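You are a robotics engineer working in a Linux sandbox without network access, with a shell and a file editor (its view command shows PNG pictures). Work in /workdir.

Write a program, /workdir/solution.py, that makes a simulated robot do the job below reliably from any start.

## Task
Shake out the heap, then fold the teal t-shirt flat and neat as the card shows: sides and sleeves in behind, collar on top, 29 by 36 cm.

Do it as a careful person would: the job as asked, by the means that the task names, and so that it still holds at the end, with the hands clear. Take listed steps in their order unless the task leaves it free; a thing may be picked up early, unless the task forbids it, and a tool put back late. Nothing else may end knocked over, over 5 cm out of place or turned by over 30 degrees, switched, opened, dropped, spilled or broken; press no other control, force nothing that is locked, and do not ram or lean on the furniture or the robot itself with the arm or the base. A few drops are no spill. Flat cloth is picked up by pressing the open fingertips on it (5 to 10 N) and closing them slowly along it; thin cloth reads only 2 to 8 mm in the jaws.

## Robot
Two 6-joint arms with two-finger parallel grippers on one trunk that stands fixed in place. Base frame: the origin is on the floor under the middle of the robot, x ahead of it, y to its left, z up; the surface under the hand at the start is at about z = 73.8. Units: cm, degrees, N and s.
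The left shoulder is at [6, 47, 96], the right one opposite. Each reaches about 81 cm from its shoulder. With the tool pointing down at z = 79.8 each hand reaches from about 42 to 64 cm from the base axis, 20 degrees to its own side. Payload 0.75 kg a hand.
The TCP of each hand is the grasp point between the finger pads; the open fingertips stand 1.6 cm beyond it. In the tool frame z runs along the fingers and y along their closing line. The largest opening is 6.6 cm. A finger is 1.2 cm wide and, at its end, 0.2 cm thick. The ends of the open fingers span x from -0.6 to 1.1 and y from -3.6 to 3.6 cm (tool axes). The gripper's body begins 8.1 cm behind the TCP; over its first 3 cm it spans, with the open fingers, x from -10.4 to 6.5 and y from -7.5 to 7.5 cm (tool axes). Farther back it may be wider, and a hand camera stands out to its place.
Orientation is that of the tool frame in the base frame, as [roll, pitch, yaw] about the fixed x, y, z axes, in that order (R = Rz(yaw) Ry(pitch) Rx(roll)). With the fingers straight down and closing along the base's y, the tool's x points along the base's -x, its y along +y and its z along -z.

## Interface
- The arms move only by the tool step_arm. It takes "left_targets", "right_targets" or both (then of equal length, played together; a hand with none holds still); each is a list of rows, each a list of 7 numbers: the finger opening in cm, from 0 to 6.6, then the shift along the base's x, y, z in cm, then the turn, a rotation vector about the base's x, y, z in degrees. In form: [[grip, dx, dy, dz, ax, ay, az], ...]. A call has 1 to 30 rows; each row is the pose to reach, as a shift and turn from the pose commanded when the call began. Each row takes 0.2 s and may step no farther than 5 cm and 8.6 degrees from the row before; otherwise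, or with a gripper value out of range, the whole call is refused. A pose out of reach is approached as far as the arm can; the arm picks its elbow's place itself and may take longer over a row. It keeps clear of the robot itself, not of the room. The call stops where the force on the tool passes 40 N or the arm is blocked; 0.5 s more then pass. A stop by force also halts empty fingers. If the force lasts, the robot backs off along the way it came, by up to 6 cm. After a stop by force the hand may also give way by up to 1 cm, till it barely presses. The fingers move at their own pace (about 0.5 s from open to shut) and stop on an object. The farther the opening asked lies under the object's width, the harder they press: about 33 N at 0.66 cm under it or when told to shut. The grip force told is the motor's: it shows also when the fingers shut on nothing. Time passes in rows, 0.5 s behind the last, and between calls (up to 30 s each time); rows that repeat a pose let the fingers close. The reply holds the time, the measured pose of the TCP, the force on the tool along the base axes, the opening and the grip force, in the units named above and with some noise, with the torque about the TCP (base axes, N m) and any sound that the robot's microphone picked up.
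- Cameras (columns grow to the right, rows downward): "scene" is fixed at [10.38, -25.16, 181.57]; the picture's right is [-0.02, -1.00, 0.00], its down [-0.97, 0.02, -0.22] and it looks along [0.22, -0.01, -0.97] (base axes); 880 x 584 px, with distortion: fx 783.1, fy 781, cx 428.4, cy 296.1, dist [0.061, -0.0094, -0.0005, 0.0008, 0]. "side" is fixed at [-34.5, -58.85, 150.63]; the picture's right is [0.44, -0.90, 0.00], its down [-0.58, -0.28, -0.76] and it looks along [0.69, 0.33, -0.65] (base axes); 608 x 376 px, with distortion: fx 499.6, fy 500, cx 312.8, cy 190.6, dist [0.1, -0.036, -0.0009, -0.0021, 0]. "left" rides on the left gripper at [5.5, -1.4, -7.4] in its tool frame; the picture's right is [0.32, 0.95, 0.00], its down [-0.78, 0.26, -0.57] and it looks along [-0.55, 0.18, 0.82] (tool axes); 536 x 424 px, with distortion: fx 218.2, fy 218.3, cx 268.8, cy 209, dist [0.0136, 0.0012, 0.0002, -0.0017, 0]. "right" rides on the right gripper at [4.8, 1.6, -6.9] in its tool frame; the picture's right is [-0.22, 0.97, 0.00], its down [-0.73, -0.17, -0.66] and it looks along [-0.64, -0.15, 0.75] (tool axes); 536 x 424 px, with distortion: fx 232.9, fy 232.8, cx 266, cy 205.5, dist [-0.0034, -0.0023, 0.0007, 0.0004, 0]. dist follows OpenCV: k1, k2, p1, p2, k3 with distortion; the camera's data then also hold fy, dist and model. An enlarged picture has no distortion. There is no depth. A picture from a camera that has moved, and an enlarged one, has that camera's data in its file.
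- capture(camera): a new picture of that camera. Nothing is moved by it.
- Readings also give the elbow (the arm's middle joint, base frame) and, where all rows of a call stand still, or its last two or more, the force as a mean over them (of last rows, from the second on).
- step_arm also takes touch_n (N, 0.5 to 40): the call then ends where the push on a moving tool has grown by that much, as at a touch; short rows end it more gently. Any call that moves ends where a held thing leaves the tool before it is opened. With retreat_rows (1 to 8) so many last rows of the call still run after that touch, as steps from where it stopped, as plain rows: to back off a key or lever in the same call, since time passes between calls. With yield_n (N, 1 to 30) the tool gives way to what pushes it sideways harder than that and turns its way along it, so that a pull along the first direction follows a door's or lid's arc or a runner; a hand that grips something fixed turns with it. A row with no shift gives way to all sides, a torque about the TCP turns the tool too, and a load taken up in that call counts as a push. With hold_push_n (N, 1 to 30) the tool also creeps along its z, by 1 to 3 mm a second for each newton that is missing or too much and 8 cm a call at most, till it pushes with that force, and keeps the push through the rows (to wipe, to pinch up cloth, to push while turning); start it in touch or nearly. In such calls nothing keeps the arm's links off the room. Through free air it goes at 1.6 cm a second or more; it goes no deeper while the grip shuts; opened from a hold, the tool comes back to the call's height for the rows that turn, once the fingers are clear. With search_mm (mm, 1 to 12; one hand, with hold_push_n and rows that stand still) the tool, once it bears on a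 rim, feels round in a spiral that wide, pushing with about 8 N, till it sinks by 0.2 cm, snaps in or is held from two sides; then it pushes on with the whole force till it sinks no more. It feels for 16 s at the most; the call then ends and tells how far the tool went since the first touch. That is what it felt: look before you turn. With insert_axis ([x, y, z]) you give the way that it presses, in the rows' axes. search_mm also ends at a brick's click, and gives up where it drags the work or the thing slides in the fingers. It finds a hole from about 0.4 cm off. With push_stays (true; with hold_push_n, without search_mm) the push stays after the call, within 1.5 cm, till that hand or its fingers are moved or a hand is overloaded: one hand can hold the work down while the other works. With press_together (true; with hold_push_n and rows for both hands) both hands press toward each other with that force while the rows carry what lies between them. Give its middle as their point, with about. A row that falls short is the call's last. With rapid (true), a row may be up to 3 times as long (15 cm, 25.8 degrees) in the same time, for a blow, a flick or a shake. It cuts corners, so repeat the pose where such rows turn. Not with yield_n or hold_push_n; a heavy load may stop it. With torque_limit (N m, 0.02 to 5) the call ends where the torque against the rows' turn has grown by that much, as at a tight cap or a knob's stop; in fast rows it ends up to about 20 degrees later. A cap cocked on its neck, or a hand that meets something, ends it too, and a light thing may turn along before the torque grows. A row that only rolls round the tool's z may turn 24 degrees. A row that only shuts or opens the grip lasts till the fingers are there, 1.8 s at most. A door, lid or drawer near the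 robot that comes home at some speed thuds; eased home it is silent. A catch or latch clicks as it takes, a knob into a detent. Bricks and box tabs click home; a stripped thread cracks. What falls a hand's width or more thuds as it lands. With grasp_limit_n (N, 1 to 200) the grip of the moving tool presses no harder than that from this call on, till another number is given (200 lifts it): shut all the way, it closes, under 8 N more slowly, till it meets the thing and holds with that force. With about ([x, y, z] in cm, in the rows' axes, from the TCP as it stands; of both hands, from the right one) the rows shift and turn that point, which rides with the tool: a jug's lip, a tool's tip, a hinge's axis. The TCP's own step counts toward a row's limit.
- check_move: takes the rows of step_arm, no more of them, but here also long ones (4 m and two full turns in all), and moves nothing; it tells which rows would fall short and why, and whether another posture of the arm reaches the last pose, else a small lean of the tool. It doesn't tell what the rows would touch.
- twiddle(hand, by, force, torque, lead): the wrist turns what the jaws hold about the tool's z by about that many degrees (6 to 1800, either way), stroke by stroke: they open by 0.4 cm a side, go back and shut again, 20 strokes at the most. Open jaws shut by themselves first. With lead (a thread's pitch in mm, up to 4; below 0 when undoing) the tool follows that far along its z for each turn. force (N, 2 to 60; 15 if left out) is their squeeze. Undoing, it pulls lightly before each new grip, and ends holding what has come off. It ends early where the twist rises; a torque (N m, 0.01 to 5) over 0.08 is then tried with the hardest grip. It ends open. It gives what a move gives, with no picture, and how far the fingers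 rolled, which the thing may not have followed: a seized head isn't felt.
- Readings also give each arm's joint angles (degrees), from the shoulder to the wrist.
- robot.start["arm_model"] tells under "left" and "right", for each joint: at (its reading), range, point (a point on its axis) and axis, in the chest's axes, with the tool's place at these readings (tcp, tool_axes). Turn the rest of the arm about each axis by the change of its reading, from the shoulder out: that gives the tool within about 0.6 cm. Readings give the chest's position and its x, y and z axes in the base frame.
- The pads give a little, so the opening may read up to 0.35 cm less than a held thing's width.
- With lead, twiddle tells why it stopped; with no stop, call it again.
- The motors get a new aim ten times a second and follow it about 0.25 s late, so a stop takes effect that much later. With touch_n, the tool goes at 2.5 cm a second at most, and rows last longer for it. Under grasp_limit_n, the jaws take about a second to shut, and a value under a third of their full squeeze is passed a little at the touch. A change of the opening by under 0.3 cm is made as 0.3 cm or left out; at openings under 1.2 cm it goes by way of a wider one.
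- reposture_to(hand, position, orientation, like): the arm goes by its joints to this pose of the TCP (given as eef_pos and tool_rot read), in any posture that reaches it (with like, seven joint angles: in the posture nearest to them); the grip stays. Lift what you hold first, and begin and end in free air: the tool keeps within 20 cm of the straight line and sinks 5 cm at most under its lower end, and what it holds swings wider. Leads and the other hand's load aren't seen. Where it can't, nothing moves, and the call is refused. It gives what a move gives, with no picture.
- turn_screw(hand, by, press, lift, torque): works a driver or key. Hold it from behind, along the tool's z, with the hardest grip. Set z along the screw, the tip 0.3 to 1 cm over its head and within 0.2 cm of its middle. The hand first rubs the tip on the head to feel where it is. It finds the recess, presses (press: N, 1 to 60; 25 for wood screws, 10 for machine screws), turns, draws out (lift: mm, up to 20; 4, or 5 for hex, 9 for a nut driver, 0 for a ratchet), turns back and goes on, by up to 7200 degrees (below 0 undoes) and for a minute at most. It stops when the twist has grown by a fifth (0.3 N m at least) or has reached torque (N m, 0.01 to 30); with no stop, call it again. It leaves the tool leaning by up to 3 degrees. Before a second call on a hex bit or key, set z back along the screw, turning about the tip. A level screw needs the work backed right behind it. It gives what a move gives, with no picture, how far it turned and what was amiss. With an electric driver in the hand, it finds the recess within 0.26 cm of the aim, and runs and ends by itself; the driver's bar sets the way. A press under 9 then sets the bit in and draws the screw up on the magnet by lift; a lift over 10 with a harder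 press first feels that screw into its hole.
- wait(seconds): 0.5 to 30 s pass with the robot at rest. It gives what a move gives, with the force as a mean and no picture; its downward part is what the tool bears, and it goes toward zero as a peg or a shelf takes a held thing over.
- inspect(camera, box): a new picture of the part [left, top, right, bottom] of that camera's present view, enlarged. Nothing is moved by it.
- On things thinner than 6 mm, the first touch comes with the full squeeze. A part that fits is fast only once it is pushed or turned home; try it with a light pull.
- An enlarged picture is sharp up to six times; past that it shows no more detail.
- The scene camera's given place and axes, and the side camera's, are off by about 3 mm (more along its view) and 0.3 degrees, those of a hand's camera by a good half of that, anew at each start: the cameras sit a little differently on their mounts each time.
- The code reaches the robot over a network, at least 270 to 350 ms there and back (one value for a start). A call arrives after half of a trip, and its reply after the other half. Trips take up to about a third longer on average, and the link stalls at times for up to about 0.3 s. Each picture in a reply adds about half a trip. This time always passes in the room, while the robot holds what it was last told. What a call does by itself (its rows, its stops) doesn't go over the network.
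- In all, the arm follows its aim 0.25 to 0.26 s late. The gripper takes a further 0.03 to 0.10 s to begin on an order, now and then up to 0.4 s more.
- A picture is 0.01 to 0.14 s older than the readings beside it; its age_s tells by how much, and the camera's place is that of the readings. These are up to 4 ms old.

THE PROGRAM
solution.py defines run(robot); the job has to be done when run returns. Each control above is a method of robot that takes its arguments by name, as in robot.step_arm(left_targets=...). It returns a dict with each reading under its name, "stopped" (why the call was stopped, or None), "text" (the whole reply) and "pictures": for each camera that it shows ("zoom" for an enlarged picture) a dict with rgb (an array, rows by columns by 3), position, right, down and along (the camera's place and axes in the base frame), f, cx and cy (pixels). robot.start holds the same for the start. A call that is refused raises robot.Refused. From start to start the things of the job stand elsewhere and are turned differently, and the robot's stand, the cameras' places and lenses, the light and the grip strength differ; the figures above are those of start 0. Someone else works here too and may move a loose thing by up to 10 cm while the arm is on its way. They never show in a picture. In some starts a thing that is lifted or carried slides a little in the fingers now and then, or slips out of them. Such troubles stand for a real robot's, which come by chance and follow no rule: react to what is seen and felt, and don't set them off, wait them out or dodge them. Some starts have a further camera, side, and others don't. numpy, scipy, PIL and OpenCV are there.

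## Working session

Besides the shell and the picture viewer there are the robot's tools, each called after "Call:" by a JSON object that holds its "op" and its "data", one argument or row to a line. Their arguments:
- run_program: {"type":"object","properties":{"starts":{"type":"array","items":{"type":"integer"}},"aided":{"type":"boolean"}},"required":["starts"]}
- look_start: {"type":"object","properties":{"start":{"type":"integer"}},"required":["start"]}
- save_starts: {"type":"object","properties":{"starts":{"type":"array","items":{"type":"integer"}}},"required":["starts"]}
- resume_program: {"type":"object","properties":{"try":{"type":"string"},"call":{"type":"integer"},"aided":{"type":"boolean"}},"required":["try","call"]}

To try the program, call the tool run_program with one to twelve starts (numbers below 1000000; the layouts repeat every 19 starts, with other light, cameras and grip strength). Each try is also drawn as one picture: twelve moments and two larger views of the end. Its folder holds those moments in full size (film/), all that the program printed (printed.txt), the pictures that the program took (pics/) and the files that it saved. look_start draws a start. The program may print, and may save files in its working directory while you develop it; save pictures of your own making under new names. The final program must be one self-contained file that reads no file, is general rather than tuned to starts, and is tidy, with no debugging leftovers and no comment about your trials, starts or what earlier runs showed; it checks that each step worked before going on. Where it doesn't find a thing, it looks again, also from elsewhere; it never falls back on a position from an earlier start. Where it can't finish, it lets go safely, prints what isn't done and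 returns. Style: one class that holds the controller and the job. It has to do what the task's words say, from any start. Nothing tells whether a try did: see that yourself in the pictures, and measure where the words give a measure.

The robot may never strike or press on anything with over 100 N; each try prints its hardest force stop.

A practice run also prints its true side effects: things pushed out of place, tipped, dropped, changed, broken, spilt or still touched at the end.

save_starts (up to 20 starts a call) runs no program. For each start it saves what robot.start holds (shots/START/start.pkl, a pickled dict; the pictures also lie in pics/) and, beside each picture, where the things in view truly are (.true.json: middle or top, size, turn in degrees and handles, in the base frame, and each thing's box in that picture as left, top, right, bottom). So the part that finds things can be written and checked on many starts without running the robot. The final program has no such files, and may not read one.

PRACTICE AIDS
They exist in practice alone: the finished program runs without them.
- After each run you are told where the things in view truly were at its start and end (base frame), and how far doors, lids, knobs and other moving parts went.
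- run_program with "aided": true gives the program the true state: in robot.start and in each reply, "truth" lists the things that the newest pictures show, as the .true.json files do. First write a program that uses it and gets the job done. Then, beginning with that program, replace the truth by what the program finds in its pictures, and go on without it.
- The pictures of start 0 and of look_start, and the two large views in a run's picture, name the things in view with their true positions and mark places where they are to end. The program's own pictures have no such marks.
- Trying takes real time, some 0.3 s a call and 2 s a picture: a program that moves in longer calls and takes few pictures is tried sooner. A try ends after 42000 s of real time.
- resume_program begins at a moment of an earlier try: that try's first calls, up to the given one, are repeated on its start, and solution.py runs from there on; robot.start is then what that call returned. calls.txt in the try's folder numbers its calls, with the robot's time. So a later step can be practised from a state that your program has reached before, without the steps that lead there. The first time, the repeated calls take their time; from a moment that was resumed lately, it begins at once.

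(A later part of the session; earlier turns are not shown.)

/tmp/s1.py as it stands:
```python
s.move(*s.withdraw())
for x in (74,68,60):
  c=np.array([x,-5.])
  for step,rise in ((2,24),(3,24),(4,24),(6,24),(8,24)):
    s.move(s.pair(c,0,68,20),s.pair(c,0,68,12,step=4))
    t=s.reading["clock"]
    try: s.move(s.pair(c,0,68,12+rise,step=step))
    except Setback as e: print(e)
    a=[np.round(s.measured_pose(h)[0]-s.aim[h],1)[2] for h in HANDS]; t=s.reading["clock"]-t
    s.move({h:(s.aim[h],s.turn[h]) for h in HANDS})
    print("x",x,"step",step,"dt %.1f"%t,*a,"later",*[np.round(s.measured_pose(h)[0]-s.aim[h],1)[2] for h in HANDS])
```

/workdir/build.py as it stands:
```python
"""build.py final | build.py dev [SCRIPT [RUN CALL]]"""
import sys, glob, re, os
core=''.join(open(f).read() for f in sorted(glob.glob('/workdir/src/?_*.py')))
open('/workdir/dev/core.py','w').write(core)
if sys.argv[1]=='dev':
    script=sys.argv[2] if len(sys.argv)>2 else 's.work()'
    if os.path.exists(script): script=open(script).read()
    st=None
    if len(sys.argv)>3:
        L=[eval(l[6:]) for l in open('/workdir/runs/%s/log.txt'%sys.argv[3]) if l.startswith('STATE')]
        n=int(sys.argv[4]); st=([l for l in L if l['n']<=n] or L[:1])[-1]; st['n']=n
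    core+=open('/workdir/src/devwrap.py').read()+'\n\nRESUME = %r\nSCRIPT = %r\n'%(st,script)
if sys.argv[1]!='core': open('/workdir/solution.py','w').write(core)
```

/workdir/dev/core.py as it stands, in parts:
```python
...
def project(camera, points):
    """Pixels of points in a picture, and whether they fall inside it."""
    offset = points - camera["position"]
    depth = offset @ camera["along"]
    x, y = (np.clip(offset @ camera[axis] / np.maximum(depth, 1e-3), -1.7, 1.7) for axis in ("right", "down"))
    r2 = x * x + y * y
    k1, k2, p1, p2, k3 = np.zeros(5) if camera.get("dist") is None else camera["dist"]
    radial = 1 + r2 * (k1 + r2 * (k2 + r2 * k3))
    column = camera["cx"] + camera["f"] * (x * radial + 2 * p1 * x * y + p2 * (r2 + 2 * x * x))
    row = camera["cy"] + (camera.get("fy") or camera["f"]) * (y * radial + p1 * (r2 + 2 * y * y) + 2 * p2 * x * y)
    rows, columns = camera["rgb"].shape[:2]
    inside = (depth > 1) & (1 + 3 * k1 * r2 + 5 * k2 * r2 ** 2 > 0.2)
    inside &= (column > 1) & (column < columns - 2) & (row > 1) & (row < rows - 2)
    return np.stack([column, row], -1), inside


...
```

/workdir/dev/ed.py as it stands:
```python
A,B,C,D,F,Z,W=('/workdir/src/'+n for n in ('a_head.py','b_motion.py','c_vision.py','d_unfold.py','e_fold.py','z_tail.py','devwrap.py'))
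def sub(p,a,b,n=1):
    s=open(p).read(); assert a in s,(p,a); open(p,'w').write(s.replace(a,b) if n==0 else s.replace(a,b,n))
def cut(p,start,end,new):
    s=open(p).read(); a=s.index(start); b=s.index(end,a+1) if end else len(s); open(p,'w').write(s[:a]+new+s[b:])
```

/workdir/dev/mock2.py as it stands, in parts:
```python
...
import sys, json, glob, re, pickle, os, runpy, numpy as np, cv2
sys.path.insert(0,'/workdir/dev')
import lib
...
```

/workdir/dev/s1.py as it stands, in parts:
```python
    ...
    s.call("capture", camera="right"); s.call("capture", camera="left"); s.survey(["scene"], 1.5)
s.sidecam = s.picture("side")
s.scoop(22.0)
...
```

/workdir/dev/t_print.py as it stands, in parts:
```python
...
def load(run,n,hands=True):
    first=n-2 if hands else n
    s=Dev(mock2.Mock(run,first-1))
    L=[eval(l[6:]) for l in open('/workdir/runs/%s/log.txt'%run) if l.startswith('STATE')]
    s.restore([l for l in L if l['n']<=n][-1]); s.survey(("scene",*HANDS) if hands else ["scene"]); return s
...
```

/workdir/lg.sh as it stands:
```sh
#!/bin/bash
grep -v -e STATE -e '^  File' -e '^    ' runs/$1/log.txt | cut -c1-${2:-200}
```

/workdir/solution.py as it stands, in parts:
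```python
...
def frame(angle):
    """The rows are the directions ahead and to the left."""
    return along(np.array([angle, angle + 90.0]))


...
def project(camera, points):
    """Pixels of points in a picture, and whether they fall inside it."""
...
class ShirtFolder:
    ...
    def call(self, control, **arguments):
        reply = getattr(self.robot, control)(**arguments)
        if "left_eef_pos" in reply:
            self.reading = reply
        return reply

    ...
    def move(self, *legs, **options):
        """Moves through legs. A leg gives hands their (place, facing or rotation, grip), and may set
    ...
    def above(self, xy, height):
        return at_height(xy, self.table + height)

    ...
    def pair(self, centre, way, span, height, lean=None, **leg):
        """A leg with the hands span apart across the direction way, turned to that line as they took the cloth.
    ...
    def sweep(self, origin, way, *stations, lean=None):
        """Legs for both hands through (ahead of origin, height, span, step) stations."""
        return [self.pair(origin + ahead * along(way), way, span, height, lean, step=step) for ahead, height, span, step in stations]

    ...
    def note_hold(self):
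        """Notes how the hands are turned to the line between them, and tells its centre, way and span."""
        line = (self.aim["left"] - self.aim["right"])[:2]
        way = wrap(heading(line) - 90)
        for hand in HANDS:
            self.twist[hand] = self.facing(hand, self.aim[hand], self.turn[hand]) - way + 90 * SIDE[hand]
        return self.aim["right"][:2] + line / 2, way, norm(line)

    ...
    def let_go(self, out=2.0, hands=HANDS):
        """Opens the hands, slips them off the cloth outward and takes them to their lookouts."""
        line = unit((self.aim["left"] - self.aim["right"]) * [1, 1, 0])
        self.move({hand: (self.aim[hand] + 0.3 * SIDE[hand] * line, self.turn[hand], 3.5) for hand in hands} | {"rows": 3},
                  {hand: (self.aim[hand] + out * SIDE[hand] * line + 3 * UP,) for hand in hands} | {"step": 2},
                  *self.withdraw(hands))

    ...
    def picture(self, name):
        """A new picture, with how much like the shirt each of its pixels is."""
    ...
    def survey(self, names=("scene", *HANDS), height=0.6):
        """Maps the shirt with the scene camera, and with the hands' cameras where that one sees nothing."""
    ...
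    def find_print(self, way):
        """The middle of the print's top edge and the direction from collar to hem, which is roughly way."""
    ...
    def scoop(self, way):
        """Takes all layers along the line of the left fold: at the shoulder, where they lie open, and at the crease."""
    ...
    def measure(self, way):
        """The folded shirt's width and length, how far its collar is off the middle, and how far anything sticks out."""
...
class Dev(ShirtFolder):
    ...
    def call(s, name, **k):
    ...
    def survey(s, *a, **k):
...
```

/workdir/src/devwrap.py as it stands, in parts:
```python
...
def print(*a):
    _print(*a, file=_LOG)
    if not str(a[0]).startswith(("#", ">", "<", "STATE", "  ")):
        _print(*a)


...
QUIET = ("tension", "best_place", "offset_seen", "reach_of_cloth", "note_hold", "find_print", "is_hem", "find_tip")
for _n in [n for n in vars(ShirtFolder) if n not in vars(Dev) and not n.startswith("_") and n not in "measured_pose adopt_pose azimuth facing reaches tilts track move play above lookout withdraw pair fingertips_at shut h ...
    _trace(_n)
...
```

View /workdir/view/a.png

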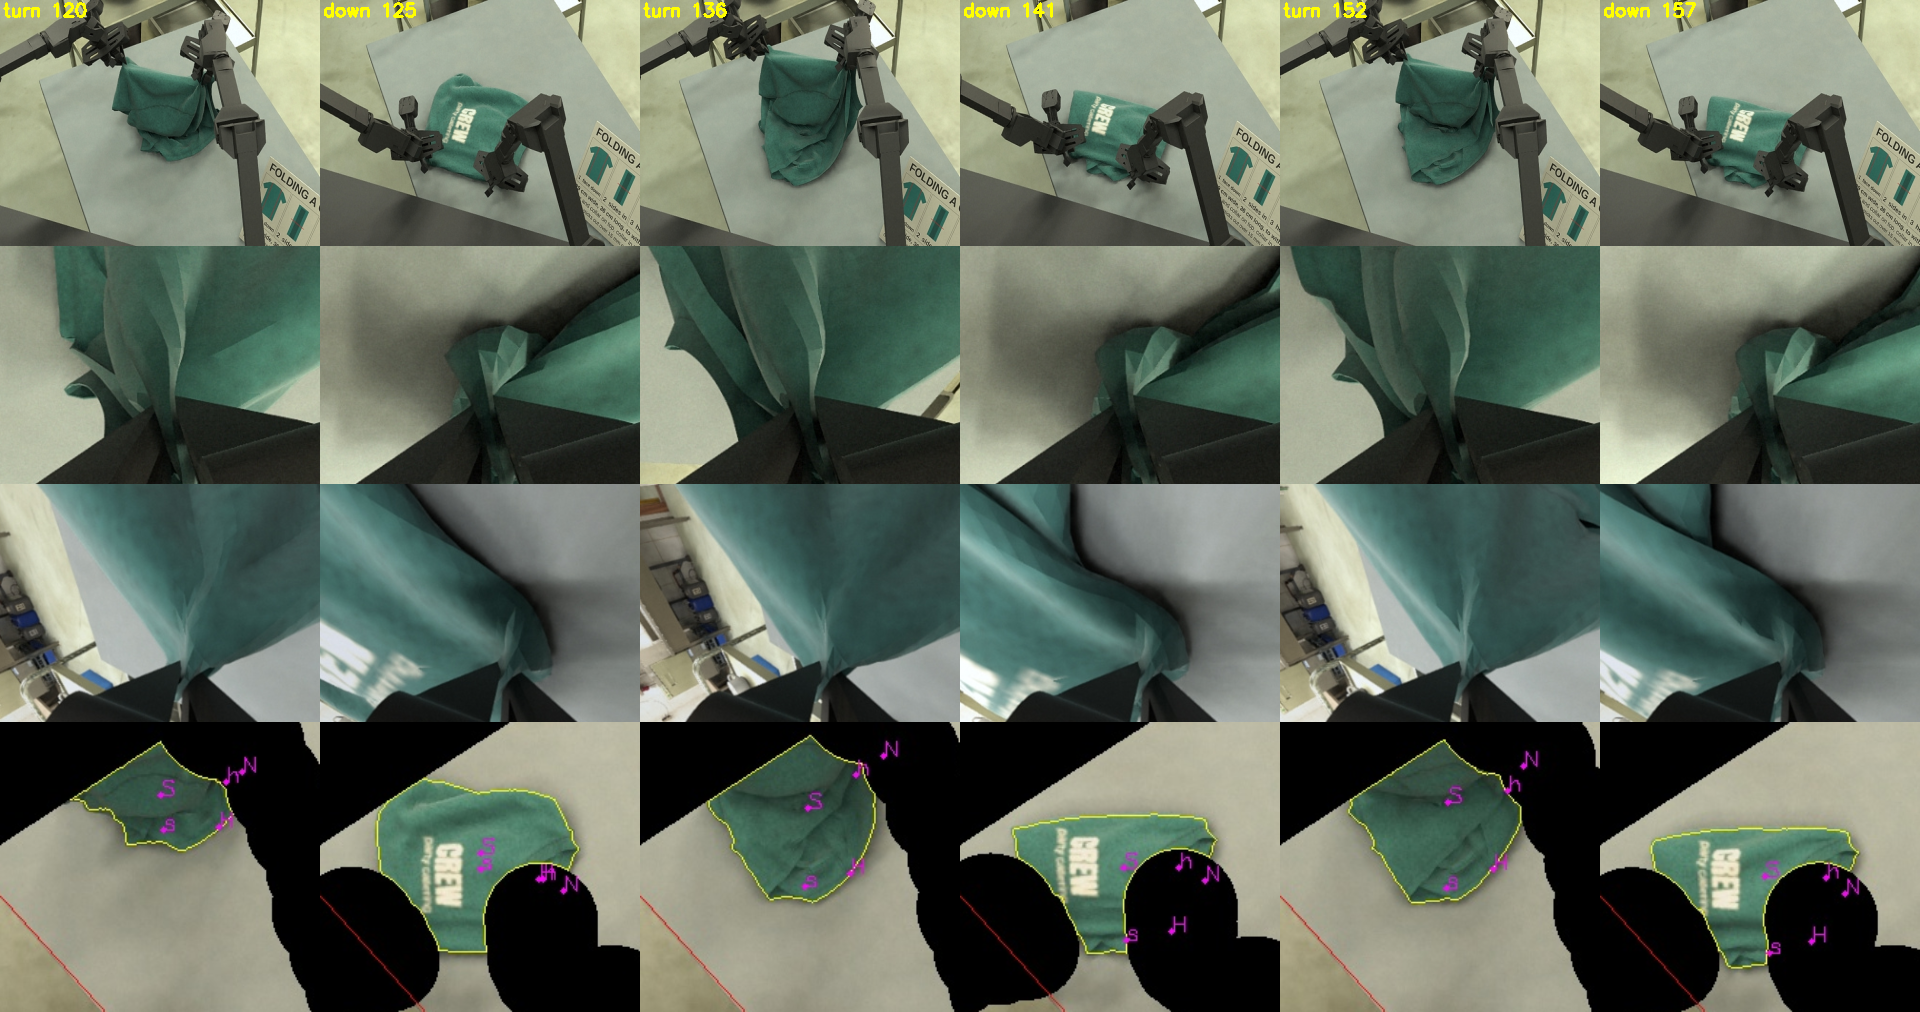

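```bash
cd /workdir && python3 - <<'E'
import sys; sys.path.insert(0,'dev')
from ed import *
sub(W,'"measured_pose adopt_pose','"posture rows_needed measured_pose adopt_pose')
E
sed -i -e '/^[<>] posture/d' -e '/^[<>] rows_needed/d' runs/036_start8/log.txt; ./lg.sh 036_start8 190 | grep -v -e '^#[0-9]* \(left\|right\|scene\|side\)' | head -60; python3 dev/relief.py 036; cat dev/looks.py
```

```text
> scoop 22.0
   TRUTH [[46.9, -29.9, 73.2], [28.5, 6.2, 73.2], [41.9, 15.1, 73.2], [61.6, -31.0, 73.2]] neck [36.4, -16.4, 73.8] open 0.48 top 77.2
< find_print [[53.15, -9.89], 24.5]
#103 step_arm 4/8 t=235.2 | l [58.7 6.0 79.5] e[-1.0 -0.3 1.0] F[-1.0 0.5 0.8] w4.40 g0 | r [34.2 -5.8 79.9] e[-0.2 0.3 0.4] F[0.5 0.3 1.1] w6.60 g0
< offset_seen [-1.2, -0.4]
< offset_seen [0.6, -1.0]
#106 step_arm 4/14 t=237.8 | l [57.5 5.8 76.3] e[-1.0 -0.2 0.8] F[-1.1 0.3 0.9] w4.40 g0 | r [34.6 -6.8 76.8] e[-0.4 0.3 0.4] F[0.1 1.0 0.4] w6.60 g0
#107 step_arm 27/41 t=240.3 | l [59.3 5.3 75.0] e[0.8 -0.7 -1.3] F[-3.6 2.9 2.6] w4.40 g0 | r [35.0 -7.2 74.9] e[-0.0 -0.0 -1.9] F[-5.4 -5.8 10.9] w6.60 g0
#108 step_arm 28/69 t=242.7 | l [59.1 5.5 74.9] e[0.6 -0.5 -0.1] F[-0.8 0.8 5.5] w4.40 g0 | r [35.0 -7.2 74.9] e[0.0 -0.1 -0.0] F[-0.1 -1.3 5.2] w6.60 g0
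#109 step_arm 55/125 t=246.2 | l [58.7 5.1 74.9] e[-0.4 -0.4 -0.0] F[3.5 -3.0 4.6] w0.40 g33 | r [36.9 -6.4 74.7] e[0.2 0.0 -0.1] F[-1.4 -2.2 3.4] w0.45 g8
#110 step_arm 23/147 t=247.6 | l [58.1 5.6 77.7] e[-0.6 0.5 -2.2] F[3.5 -3.6 -2.6] w0.40 g33 | r [36.6 -6.9 78.2] e[-0.3 -0.4 -1.5] F[0.1 0.7 -1.5] w0.45 g7
#111 step_arm 25/172 t=249.2 | r [36.6 -6.8 78.4] e[-0.2 -0.4 -1.3] F[0.4 0.1 -1.1] w0.40 g14
#112 step_arm 20/192 t=250.7 | r [36.6 -6.8 78.5] e[-0.2 -0.3 -1.2] F[2.7 3.0 -1.7] w0.33 g33
< note_hold [[47.78, -0.66], -62.12, 24.72]
#113 step_arm 35/227 t=253.6 | l [59.2 4.6 105.4] e[-0.6 -1.1 -2.7] F[-2.1 -1.7 -1.0] w0.40 g34 | r [36.6 -6.8 108.1] e[0.8 0.2 -0.0] F[0.3 -2.4 -2.5] w0.33 g33
#114 step_arm 33/260 t=256.2 | l [35.0 6.8 129.0] e[0.5 0.1 -0.1] F[-1.2 2.7 -5.2] w0.40 g33 | r [34.8 -20.1 129.3] e[0.3 0.5 0.2] F[-1.5 -0.5 -2.7] w0.33 g33
> hang
   TRUTH [[30.5, -16.2, 97.1], [34.4, -16.9, 115.8], [29.4, -8.1, 107.0], [39.6, -10.0, 86.1]] neck [35.8, -21.3, 121.8] open 0.12 top 131.2
#119 step_arm 61/344 t=262.1 | l [61.8 6.7 93.6] e[-0.2 0.1 -0.0] F[-0.2 -0.7 1.4] w0.40 g33 | r [61.8 -19.9 93.1] e[-0.2 0.7 -0.5] F[-5.1 -2.4 -1.4] w0.33 g33
> turn
   TRUTH [[54.6, -17.6, 73.3], [62.2, -18.7, 79.5], [59.9, -7.5, 75.3], [53.9, -8.1, 73.4]] neck [64.0, -21.5, 85.6] open 0.16 top 94.9
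#124 step_arm 50/425 t=267.3 | l [36.5 6.5 75.8] e[0.5 0.8 -0.3] F[2.0 -2.0 1.8] w0.38 g33 | r [36.3 -19.4 76.3] e[0.3 0.3 0.2] F[1.5 2.9 2.8] w0.35 g33
> down
   TRUTH [[45.6, -17.5, 73.2], [45.6, -18.2, 74.5], [50.1, -7.5, 75.0], [47.3, -7.6, 73.2]] neck [43.5, -21.8, 74.1] open 0.26 top 79.5
#129 step_arm 33/490 t=271.3 | l [47.8 6.7 97.8] e[-0.2 0.1 -0.3] F[-3.7 2.7 -1.5] w0.38 g33 | r [47.8 -19.8 98.0] e[-0.2 0.8 -0.1] F[-2.6 0.2 -1.1] w0.33 g33
#130 step_arm 37/527 t=274.5 | l [28.2 6.8 129.0] e[0.2 0.2 -0.1] F[-1.4 2.2 -3.8] w0.38 g33 | r [28.5 -19.9 129.4] e[0.5 0.7 0.4] F[1.5 0.8 0.8] w0.33 g34
> hang
   TRUTH [[23.4, -14.7, 97.2], [27.6, -17.4, 115.9], [24.0, -8.8, 106.8], [31.1, -10.1, 85.8]] neck [29.2, -20.9, 121.8] open 0.11 top 131.3
#135 step_arm 38/589 t=280.5 | l [64.8 7.0 94.2] e[-0.2 0.4 -0.9] F[-4.3 2.1 -0.6] w0.38 g33 | r [64.8 -19.9 95.1] e[-0.2 0.7 -0.0] F[0.0 1.1 0.4] w0.33 g33
> turn
   TRUTH [[46.4, -16.0, 74.2], [63.4, -17.0, 81.5], [57.8, -8.8, 74.9], [44.3, -8.3, 73.7]] neck [66.7, -21.8, 88.4] open 0.2 top 97.2
#140 step_arm 56/664 t=286.0 | l [38.5 6.5 75.8] e[0.5 0.8 -0.3] F[1.5 -2.2 2.5] w0.38 g33 | r [38.3 -19.3 76.3] e[0.3 0.4 0.2] F[2.6 1.9 1.8] w0.35 g32
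> down
   TRUTH [[36.5, -16.3, 73.2], [47.4, -17.4, 74.9], [47.4, -8.1, 74.2], [35.0, -8.6, 73.2]] neck [45.2, -21.9, 74.5] open 0.2 top 79.7
#145 step_arm 33/738 t=289.9 | l [47.9 6.8 97.9] e[-0.1 0.2 -0.2] F[-4.0 1.6 -1.1] w0.38 g34 | r [47.6 -19.8 98.0] e[-0.4 0.8 -0.1] F[-1.8 0.1 -1.2] w0.33 g33
#146 step_arm 34/772 t=292.8 | l [28.4 6.9 129.0] e[0.4 0.3 -0.1] F[-1.9 2.5 -5.1] w0.38 g33 | r [28.2 -20.0 129.5] e[0.2 0.6 0.4] F[-2.5 -0.4 -2.9] w0.33 g33
> hang
   TRUTH [[22.3, -14.2, 97.5], [26.9, -16.9, 115.8], [23.9, -8.7, 107.0], [30.1, -10.2, 85.5]] neck [28.7, -20.8, 121.8] open 0.1 top 131.4
#151 step_arm 40/832 t=298.9 | l [62.9 6.8 93.9] e[-0.1 0.1 -0.2] F[0.6 -0.5 -0.4] w0.38 g33 | r [62.8 -20.1 93.7] e[-0.2 0.6 -0.4] F[-5.4 -2.2 -1.8] w0.33 g33
> turn
   TRUTH [[47.2, -16.4, 74.2], [60.8, -19.1, 79.7], [58.8, -8.8, 74.9], [44.0, -8.6, 74.0]] neck [65.0, -21.8, 86.4] open 0.2 top 95.5
#156 step_arm 52/904 t=304.6 | l [36.4 6.4 75.8] e[0.4 0.7 -0.3] F[2.1 -3.5 2.0] w0.38 g33 | r [36.3 -19.4 76.3] e[0.3 0.3 0.2] F[2.2 2.0 2.1] w0.35 g32
> down
   TRUTH [[34.8, -16.3, 73.2], [45.8, -18.7, 74.4], [46.0, -8.3, 74.4], [32.7, -9.0, 73.4]] neck [43.0, -22.0, 73.9] open 0.2 top 79.3
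#161 step_arm 36/970 t=310.9 | l [48.4 44.6 116.9] e[0.4 0.6 -0.2] F[-3.1 -0.2 -2.0] w6.55 g0 | r [48.3 -51.9 117.3] e[0.3 0.1 0.2] F[-2.9 0.5 -3.0] w6.60 g0
> measure 90.0
   TRUTH [[34.8, -16.0, 73.2], [46.0, -18.6, 74.1], [46.1, -8.3, 74.4], [32.5, -8.9, 73.6]] neck [43.4, -22.0, 73.7] open 0.21 top 79.3
< find_print [[46.1, -3.64], 87.5]
< measure [24.68, 35.48, 3.1, 1.69]
END [24.7 35.5  3.1  1.7] 6.2
< find_print [[46.1, -3.64], 87.5]
> stereo [46.1, -3.64] 87.5
#165 step_arm 2/974 t=315.0 | r [42.6 -14.9 108.9] e[0.1 0.5 -0.2] F[-1.0 -1.7 -0.8] w6.60 g0
#167 step_arm 1/976 t=317.3 | r [43.4 -2.9 109.2] e[0.3 0.6 0.1] F[0.8 -0.1 -0.6] w6.60 g0
import sys,glob,re,cv2,numpy as np,pickle
P='/workdir/runs/%s/'%sys.argv[1]; L=open(P+'log.txt').read().split('\n'); cols=[]
def im(n,name): return cv2.imdecode(pickle.load(open(P+'cap_%03d_%s.pkl'%(n,name),'rb'))[3]['rgb'],1)
for i,l in enumerate(L):
    if re.fullmatch('> (%s)'%sys.argv[2],l):
        n=int(L[i+1].split()[0][1:]); W=320
        c=[cv2.resize(im(n,'zoom'),(W,246),interpolation=cv2.INTER_AREA),cv2.resize(im(n+1,'right')[:250,100:436],(W,238)),cv2.resize(im(n+2,'left')[:250,100:436],(W,238)),cv2.resize(cv2.imread(P+'dbg_%03d.jpg'%(n+3))[130:330,160:380],(W,290))]
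        cv2.putText(c[0],l[2:]+' %d'%n,(3,16),0,.6,(0,255,255),2); cols.append(np.vstack(c)); print(l,[x for x in L[i:i+8] if 'TRUTH' in x][0])
cv2.imwrite('/workdir/view/a.png',np.hstack(cols[:6]))
```

View /workdir/view/a.png

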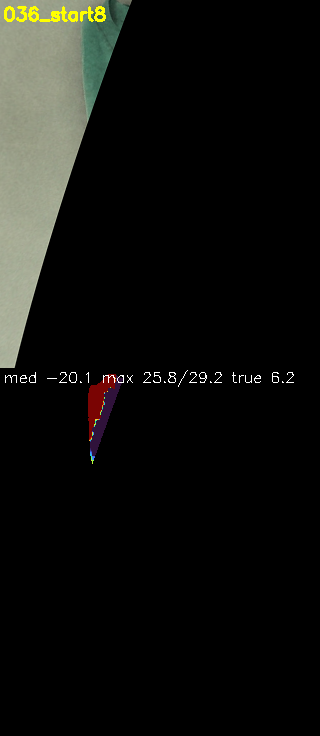

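```bash
cd /workdir && ls runs/036_start8/film runs/036_start8/pics | head -70; python3 - <<'E'
import pickle,cv2,numpy as np
P='runs/036_start8/'
def im(f): return cv2.imdecode(pickle.load(open(P+f,'rb'))[3]['rgb'],1)
a=im('cap_100_scene.pkl'); b=im('cap_162_scene.pkl'); c=im('cap_163_left.pkl'); d=im('cap_164_right.pkl')
print(a.shape,c.shape,d.shape)
f=lambda x:cv2.resize(x,(800,560),interpolation=cv2.INTER_CUBIC)
cv2.imwrite('view/a.png',np.vstack([np.hstack([f(a),f(b)]),np.hstack([f(c[:250,80:440]),f(d[:250,80:440])])]))
E
```

```text
runs/036_start8/film:
00_0s.png
01_22s.png
02_47s.png
03_73s.png
04_101s.png
05_132s.png
06_170s.png
07_210s.png
08_256s.png
09_276s.png
10_294s.png
11_318s.png

runs/036_start8/pics:
126_side.json
126_side.png
127_scene.json
127_scene.png
128_left.json
128_left.png
129_right.json
129_right.png
131_left.json
131_left.png
132_right.json
132_right.png
144_zoom.json
144_zoom.png
145_right.json
145_right.png
146_left.json
146_left.png
147_scene.json
147_scene.png
149_zoom.json
149_zoom.png
150_right.json
150_right.png
151_left.json
151_left.png
152_scene.json
152_scene.png
154_zoom.json
154_zoom.png
155_right.json
155_right.png
156_left.json
156_left.png
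157_scene.json
157_scene.png
160_zoom.json
160_zoom.png
161_right.json
161_right.png
162_left.json
162_left.png
163_scene.json
163_scene.png
165_zoom.json
165_zoom.png
166_right.json
166_right.png
167_left.json
167_left.png
168_scene.json
168_scene.png
170_zoom.json
170_zoom.png
171_right.json
(584, 880, 3) (424, 536, 3) (424, 536, 3)
```

View /workdir/view/a.png

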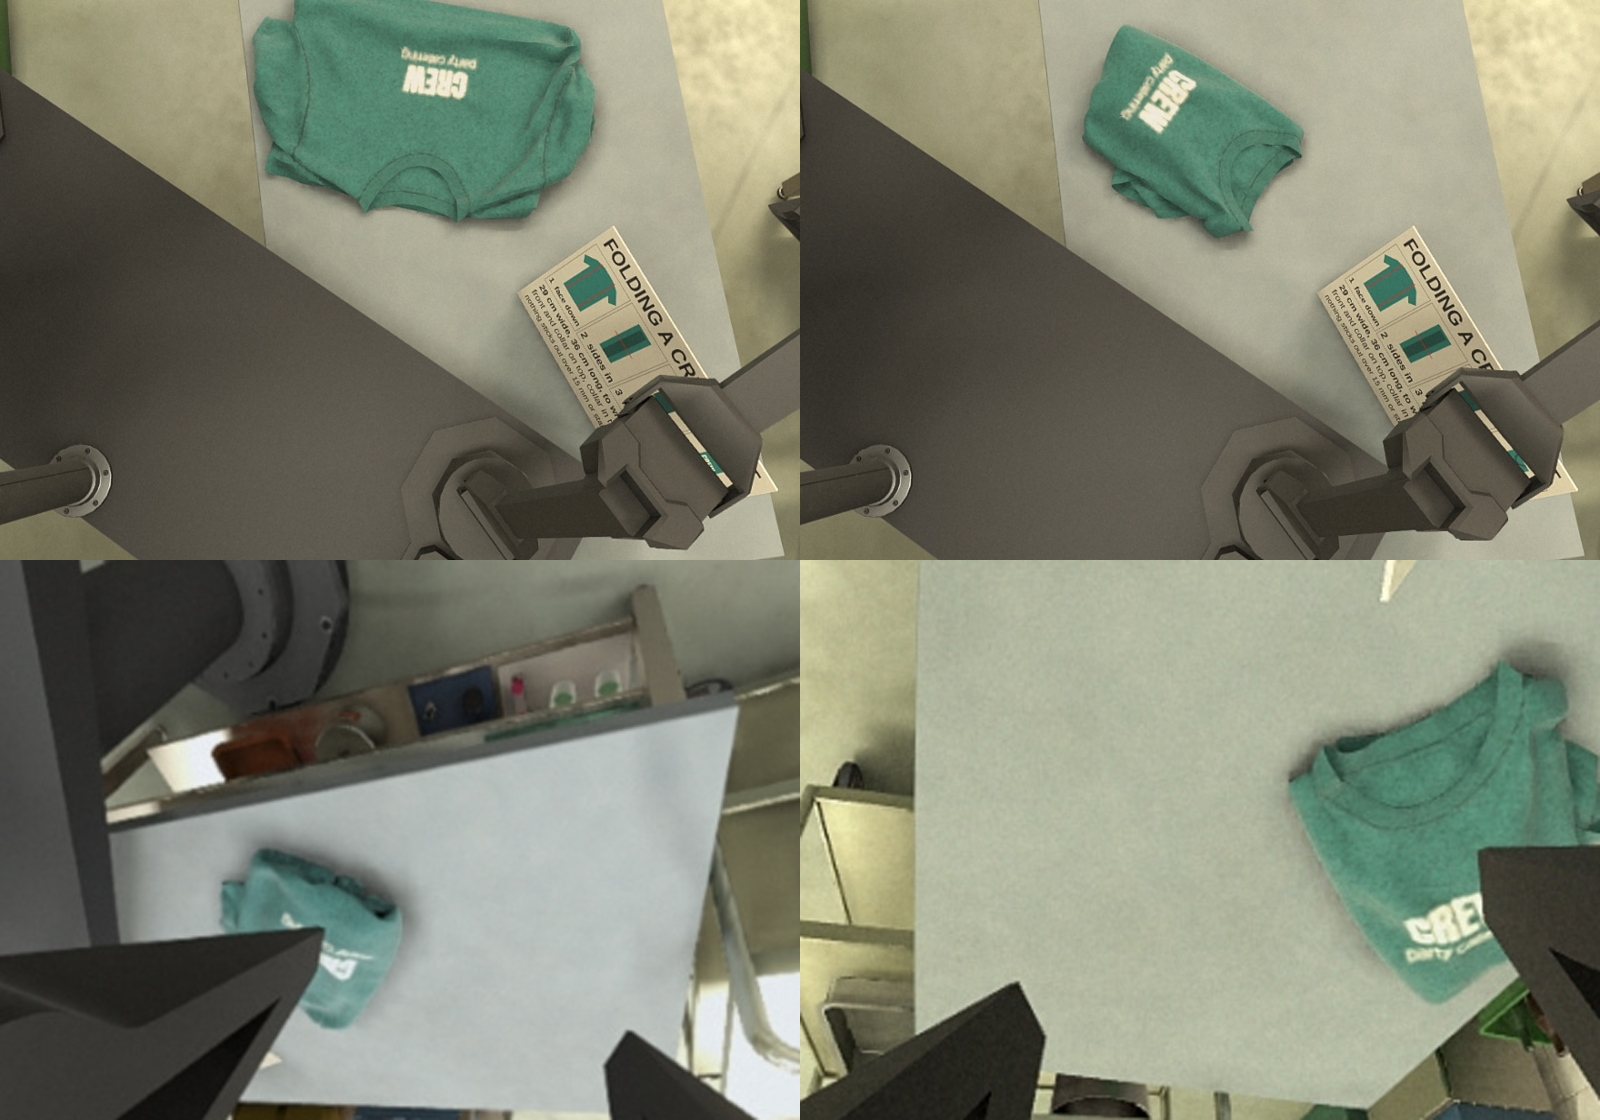

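```bash
cd /workdir && cat > dev/s_look.py <<'E'
def look(s, c, h):
    cam = s.sidecam
    px = project(cam, s.above(c, h))[0]
    s.call("inspect", camera="side", box=[int(max(px[0] - 130, 0)), int(max(px[1] - 100, 0)), int(min(px[0] + 130, cam["rgb"].shape[1])), int(min(px[1] + 100, cam["rgb"].shape[0]))])
    s.survey(["scene"], 1.5)
def stereo(s, way):
    origin, way = s.find_print(way)
    print("> stereo", origin.round(2).tolist(), way)
    for aside in (-14, 0):
        s.move({"right": (s.above(origin + [aside, 13] @ frame(way), 42), way - 90)}, {"rows": 2})
        s.call("capture", camera="right")
s.sidecam = s.picture("side")
E
cat dev/s_look.py - > dev/s1.py <<'E'
s.scoop(22.0)
centre, way, rest = s.note_hold(); span = rest + 2.5
s.move(*s.sweep(centre, way, (0, 12, rest + 1, 3), (0, 35, span, 6)))
edge, way = np.array([41.0, -7.0]), 0.0
T = [([(-4, 50.5), (8, 45), (21, 37), (30, 28)], [(22, 27), (12, 21), (2, 11), (-4, 5)]),
     ([(-4, 50.5), (8, 45), (21, 37), (27, 31)], [(27, 26), (14, 15), (2, 6)]),
     ([(-4, 50.5), (8, 45), (21, 37), (30, 28)], [(27, 25), (14, 15), (2, 6)])]
for out, back in T:
    s.move(*s.sweep(edge, way, *[(out[0][0], h, span, 7) for h in (54, 50, 56)]), {"rows": 2})
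    s.move(*s.sweep(edge, way, *[(*p, span, 4) for p in out]))
    print("> turn"); look(s, edge + [20, 0], 8)
    s.move(*[s.pair(edge + [p[0], 0], way, span - 0.7, p[1], 40 if p[1] < 16 else None, step=4) for p in back], s.pair(edge + [-8, 0], way, rest + 0.7, 3, 33, step=2))
    print("> down"); look(s, edge + [6, 0], 3)
    if back is not T[-1][1]: s.move(s.pair(edge + [8, 0], way, span, 25, step=6))
s.let_go()
print("END", np.round(s.measure(90.0), 1), round(s.truth["top_z"] - s.table, 1))
stereo(s, 90.0)
E
cat > dev/looks.py <<'E'
import sys,glob,re,cv2,numpy as np,pickle
P='/workdir/runs/%s/'%sys.argv[1]; L=open(P+'log.txt').read().split('\n'); cols=[]
def im(n,name): return cv2.imdecode(pickle.load(open(P+'cap_%03d_%s.pkl'%(n,name),'rb'))[3]['rgb'],1)
for i,l in enumerate(L):
    if re.fullmatch('> (%s)'%sys.argv[2],l):
        n=int(L[i+1].split()[0][1:]); W=300
        d=cv2.imread(P+'dbg_%03d.jpg'%(n+1)); d[20::40,::4]=(255,255,255)
        c=[cv2.resize(im(n,'zoom'),(W,230),interpolation=cv2.INTER_AREA),cv2.resize(d[120:320,168:368],(W,W))]
        cv2.putText(c[0],l[2:]+' %d'%n,(3,16),0,.6,(0,255,255),2); cols.append(np.vstack(c)); print(l,[x for x in L[i:i+8] if 'TRUTH' in x][0])
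while len(cols)>6 and len(cols)%6: cols.append(cols[0]*0)
cv2.imwrite('/workdir/view/a.png',np.vstack([np.hstack(cols[i:i+6]) for i in range(0,len(cols),6)]))
E
python3 build.py dev dev/s1.py 035_start8 98 && sed -i 's/s.sidecam = s.picture/s.sidecam = s.picture/' solution.py && python3 dev/mock2.py 036_start8 98 | head
```

```text
EXC Setback('the print is not on top') ['measure']
```

Call:
{"op": "resume_program", "data": {
  "try": "035_start8",
  "call": 98,
  "aided": true
}}

```text
start 8: the program ran to its end; ended at 307 s after 46 calls; force stops 0; side effects: none; picture: runs/037_start8/film.png
truly, at the start (base frame, cm): teal t-shirt middle [36.6, -7.2, 77.5], its own corners (two of the hem, then the upper outer ends) [[29.8, -0.7, 73.5], [38.7, -6.8, 73.2], [21.9, -9.5, 74.2], [36.6, 1.9, 73.2]], the middle of its top edge [41.4, -17.6, 73.5], 12% lying open; folding card middle [32.0, -56.7, 82.9], turned -118.0 degrees
truly, at the end (base frame, cm): teal t-shirt middle [45.2, -5.8, 74.5], its own corners (two of the hem, then the upper outer ends) [[45.0, -18.8, 73.2], [43.5, -18.7, 73.2], [49.7, -10.3, 74.4], [43.1, -10.4, 73.2]], the middle of its top edge [39.6, -23.3, 73.5], 28% lying open
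END [30.3 34.9 -2.1  0.5] 5.1
```

```bash
cd /workdir; python3 dev/relief.py 037; cp view/a.png view/b.png; python3 dev/looks.py 037_start8 'turn|down'; python3 - <<'E'
import cv2,numpy as np
a=cv2.imread('/workdir/view/a.png'); b=cv2.imread('/workdir/view/b.png'); h=b.shape[0]//2
b=cv2.resize(np.hstack([b[:h],b[h:]]),None,fx=1.4,fy=1.4); b=np.pad(b,((0,0),(0,a.shape[1]-b.shape[1]),(0,0)))
cv2.imwrite('/workdir/view/a.png',np.vstack([a,b]))
E
```

```text
> turn    TRUTH [[60.9, -18.5, 73.3], [69.5, -17.7, 87.1], [67.5, -9.7, 77.6], [59.1, -8.0, 73.2]] neck [72.9, -22.5, 94.7] open 0.16 top 103.3
> down    TRUTH [[51.4, -19.2, 73.2], [42.9, -18.4, 73.3], [47.1, -8.6, 73.4], [51.1, -8.5, 73.2]] neck [40.0, -22.4, 73.7] open 0.31 top 78.0
> turn    TRUTH [[60.1, -18.3, 74.5], [66.4, -17.8, 89.9], [66.4, -9.2, 80.3], [58.2, -8.9, 73.2]] neck [69.8, -22.2, 97.1] open 0.13 top 105.9
> down    TRUTH [[46.7, -19.0, 73.2], [43.1, -18.9, 73.2], [49.2, -9.4, 75.8], [44.9, -9.3, 73.2]] neck [39.4, -23.0, 73.6] open 0.28 top 78.2
> turn    TRUTH [[60.4, -18.2, 74.9], [70.1, -18.7, 87.2], [69.4, -10.0, 77.5], [57.8, -10.0, 73.3]] neck [73.0, -22.8, 94.9] open 0.15 top 103.5
> down    TRUTH [[45.0, -18.8, 73.2], [43.3, -18.8, 73.3], [49.7, -10.4, 74.5], [43.1, -10.4, 73.2]] neck [39.3, -23.2, 73.6] open 0.27 top 78.3
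```

View /workdir/view/a.png

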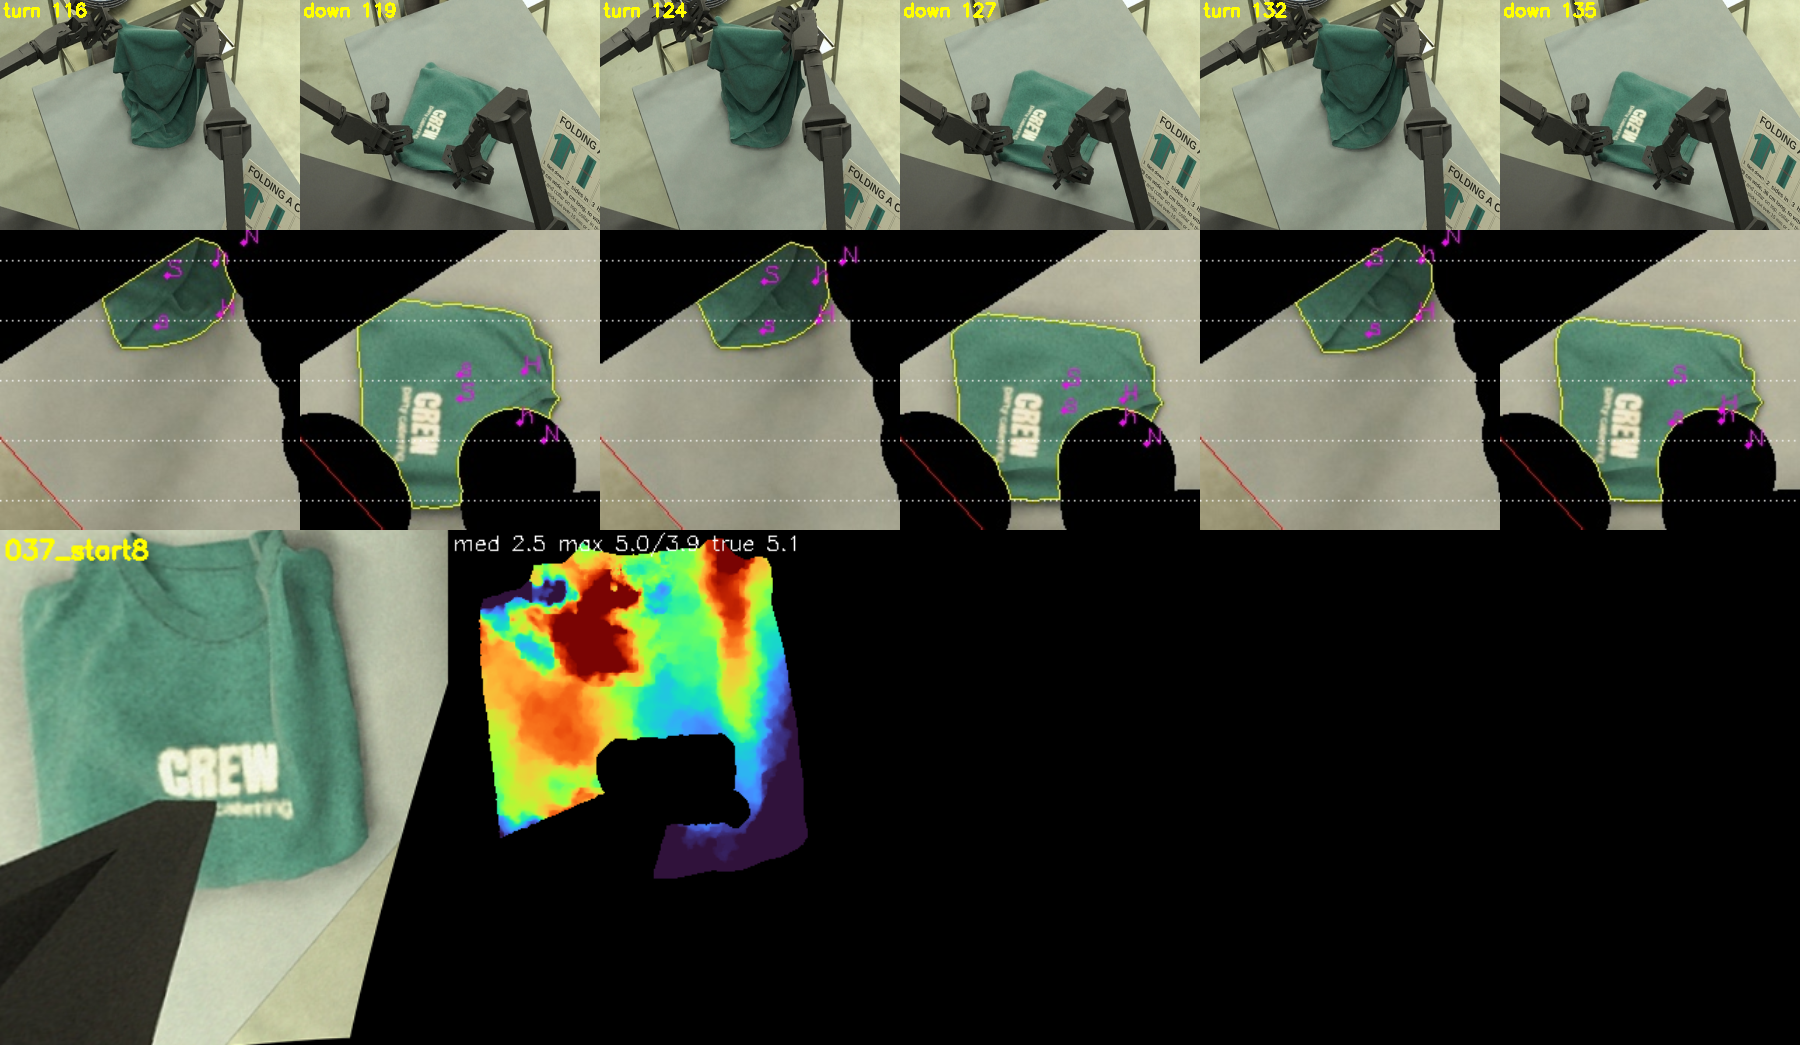

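```bash
cd /workdir && ls runs/037_start8/cap* | tail -8; cat > dev/endv.py <<'E'
"""endv.py RUN : last pictures of every camera, cropped round the shirt"""
import sys,glob,pickle; sys.path.insert(0,'/workdir/dev')
from core import *
P='/workdir/runs/%s/'%sys.argv[1]; fs=sorted(glob.glob(P+'cap_*'))
fs=[f for f in fs if f.split('cap_')[1][:3] in ['%03d'%int(a) for a in sys.argv[2:]]] if len(sys.argv)>2 else fs[-6:]; out=[]
for f in fs:
    rd,truth,st,cam=pickle.load(open(f,'rb')); cam['rgb']=cv2.imdecode(cam['rgb'],1)
    for k in ("position","right","down","along"): cam[k]=np.asarray(cam[k],float)
    c=np.array(truth['middle']); px=project(cam,c)[0]; k=560/(50*cam['f']/((c-cam['position'])@cam['along']))
    b=cv2.warpAffine(cam['rgb'],np.array([[k,0,280-k*px[0]],[0,k,250-k*px[1]]]),(560,500),flags=cv2.INTER_CUBIC); cv2.putText(b,f.split('/')[-1],(3,16),0,.6,(0,255,255),2); out.append(b)
while len(out)%3: out.append(out[0]*0)
cv2.imwrite('/workdir/view/a.png',np.vstack([np.hstack(out[i:i+3]) for i in range(0,len(out),3)]))
E
python3 dev/endv.py 037_start8
```

```text
runs/037_start8/cap_133_scene.pkl
runs/037_start8/cap_135_zoom.pkl
runs/037_start8/cap_136_scene.pkl
runs/037_start8/cap_138_scene.pkl
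runs/037_start8/cap_139_left.pkl
runs/037_start8/cap_140_right.pkl
runs/037_start8/cap_142_right.pkl
runs/037_start8/cap_144_right.pklTraceback (most recent call last):
  File "/workdir/dev/endv.py", line 9, in <module>
    c=np.array(truth['middle']); px=project(cam,c)[0]; k=560/(50*cam['f']/((c-cam['position'])@cam['along']))
               ~~~~~^^^^^^^^^^
KeyError: 'middle'
```

View /workdir/view/a.png

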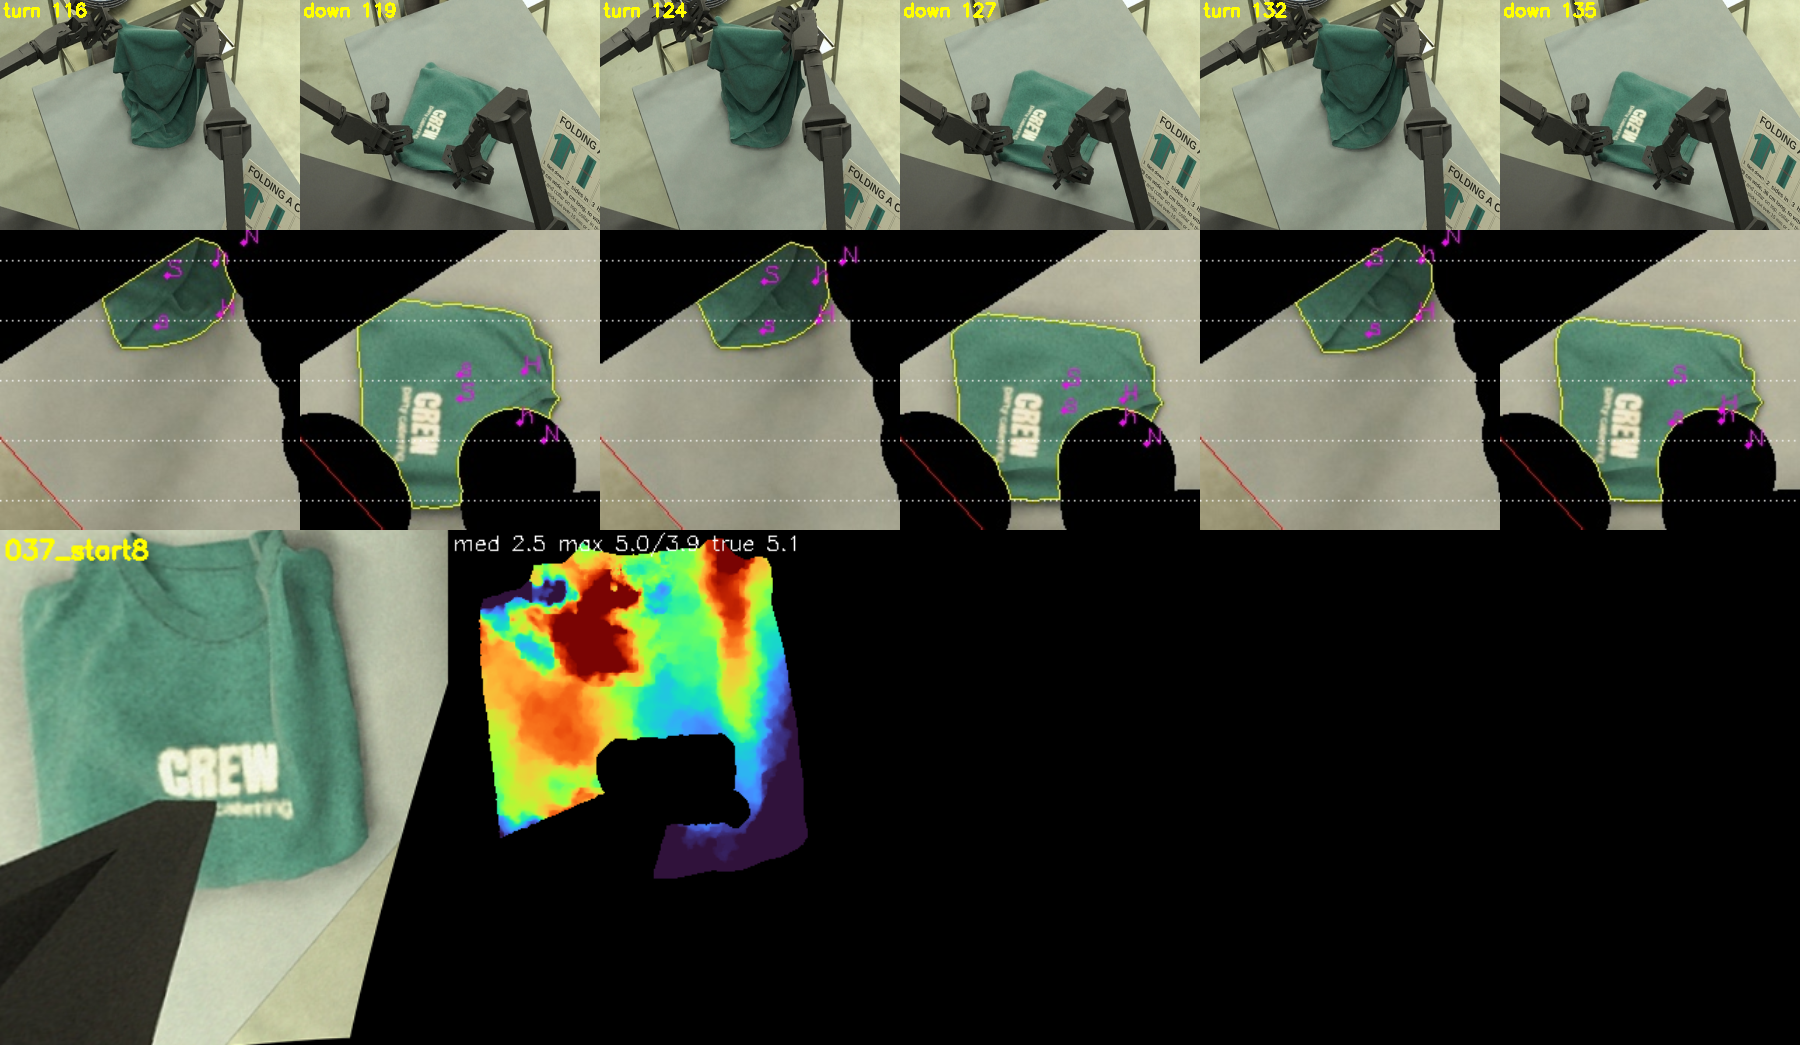

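```bash
cd /workdir && python3 -c "
import pickle; print(pickle.load(open('runs/037_start8/cap_140_right.pkl','rb'))[1])"; sed -i "s/truth\['middle'\]/truth.get('centre') or truth.get('center') or truth.get('position')/" dev/endv.py;  python3 dev/endv.py 037_start8
```

```text
{'name': 'teal t-shirt', 'centre': [45.2, -5.8, 74.5], 'corners': [[57.6, -21.8, 73.5], [59.3, 7.0, 75.9], [30.3, 5.8, 74.9], [29.6, -20.8, 74.6]], 'top_z': 78.2, 'own_corners': [[45.0, -18.8, 73.2], [43.5, -18.7, 73.2], [49.7, -10.3, 74.4], [43.1, -10.4, 73.2]], 'lies_open': 0.28, 'neck': [39.6, -23.3, 73.5]}
```

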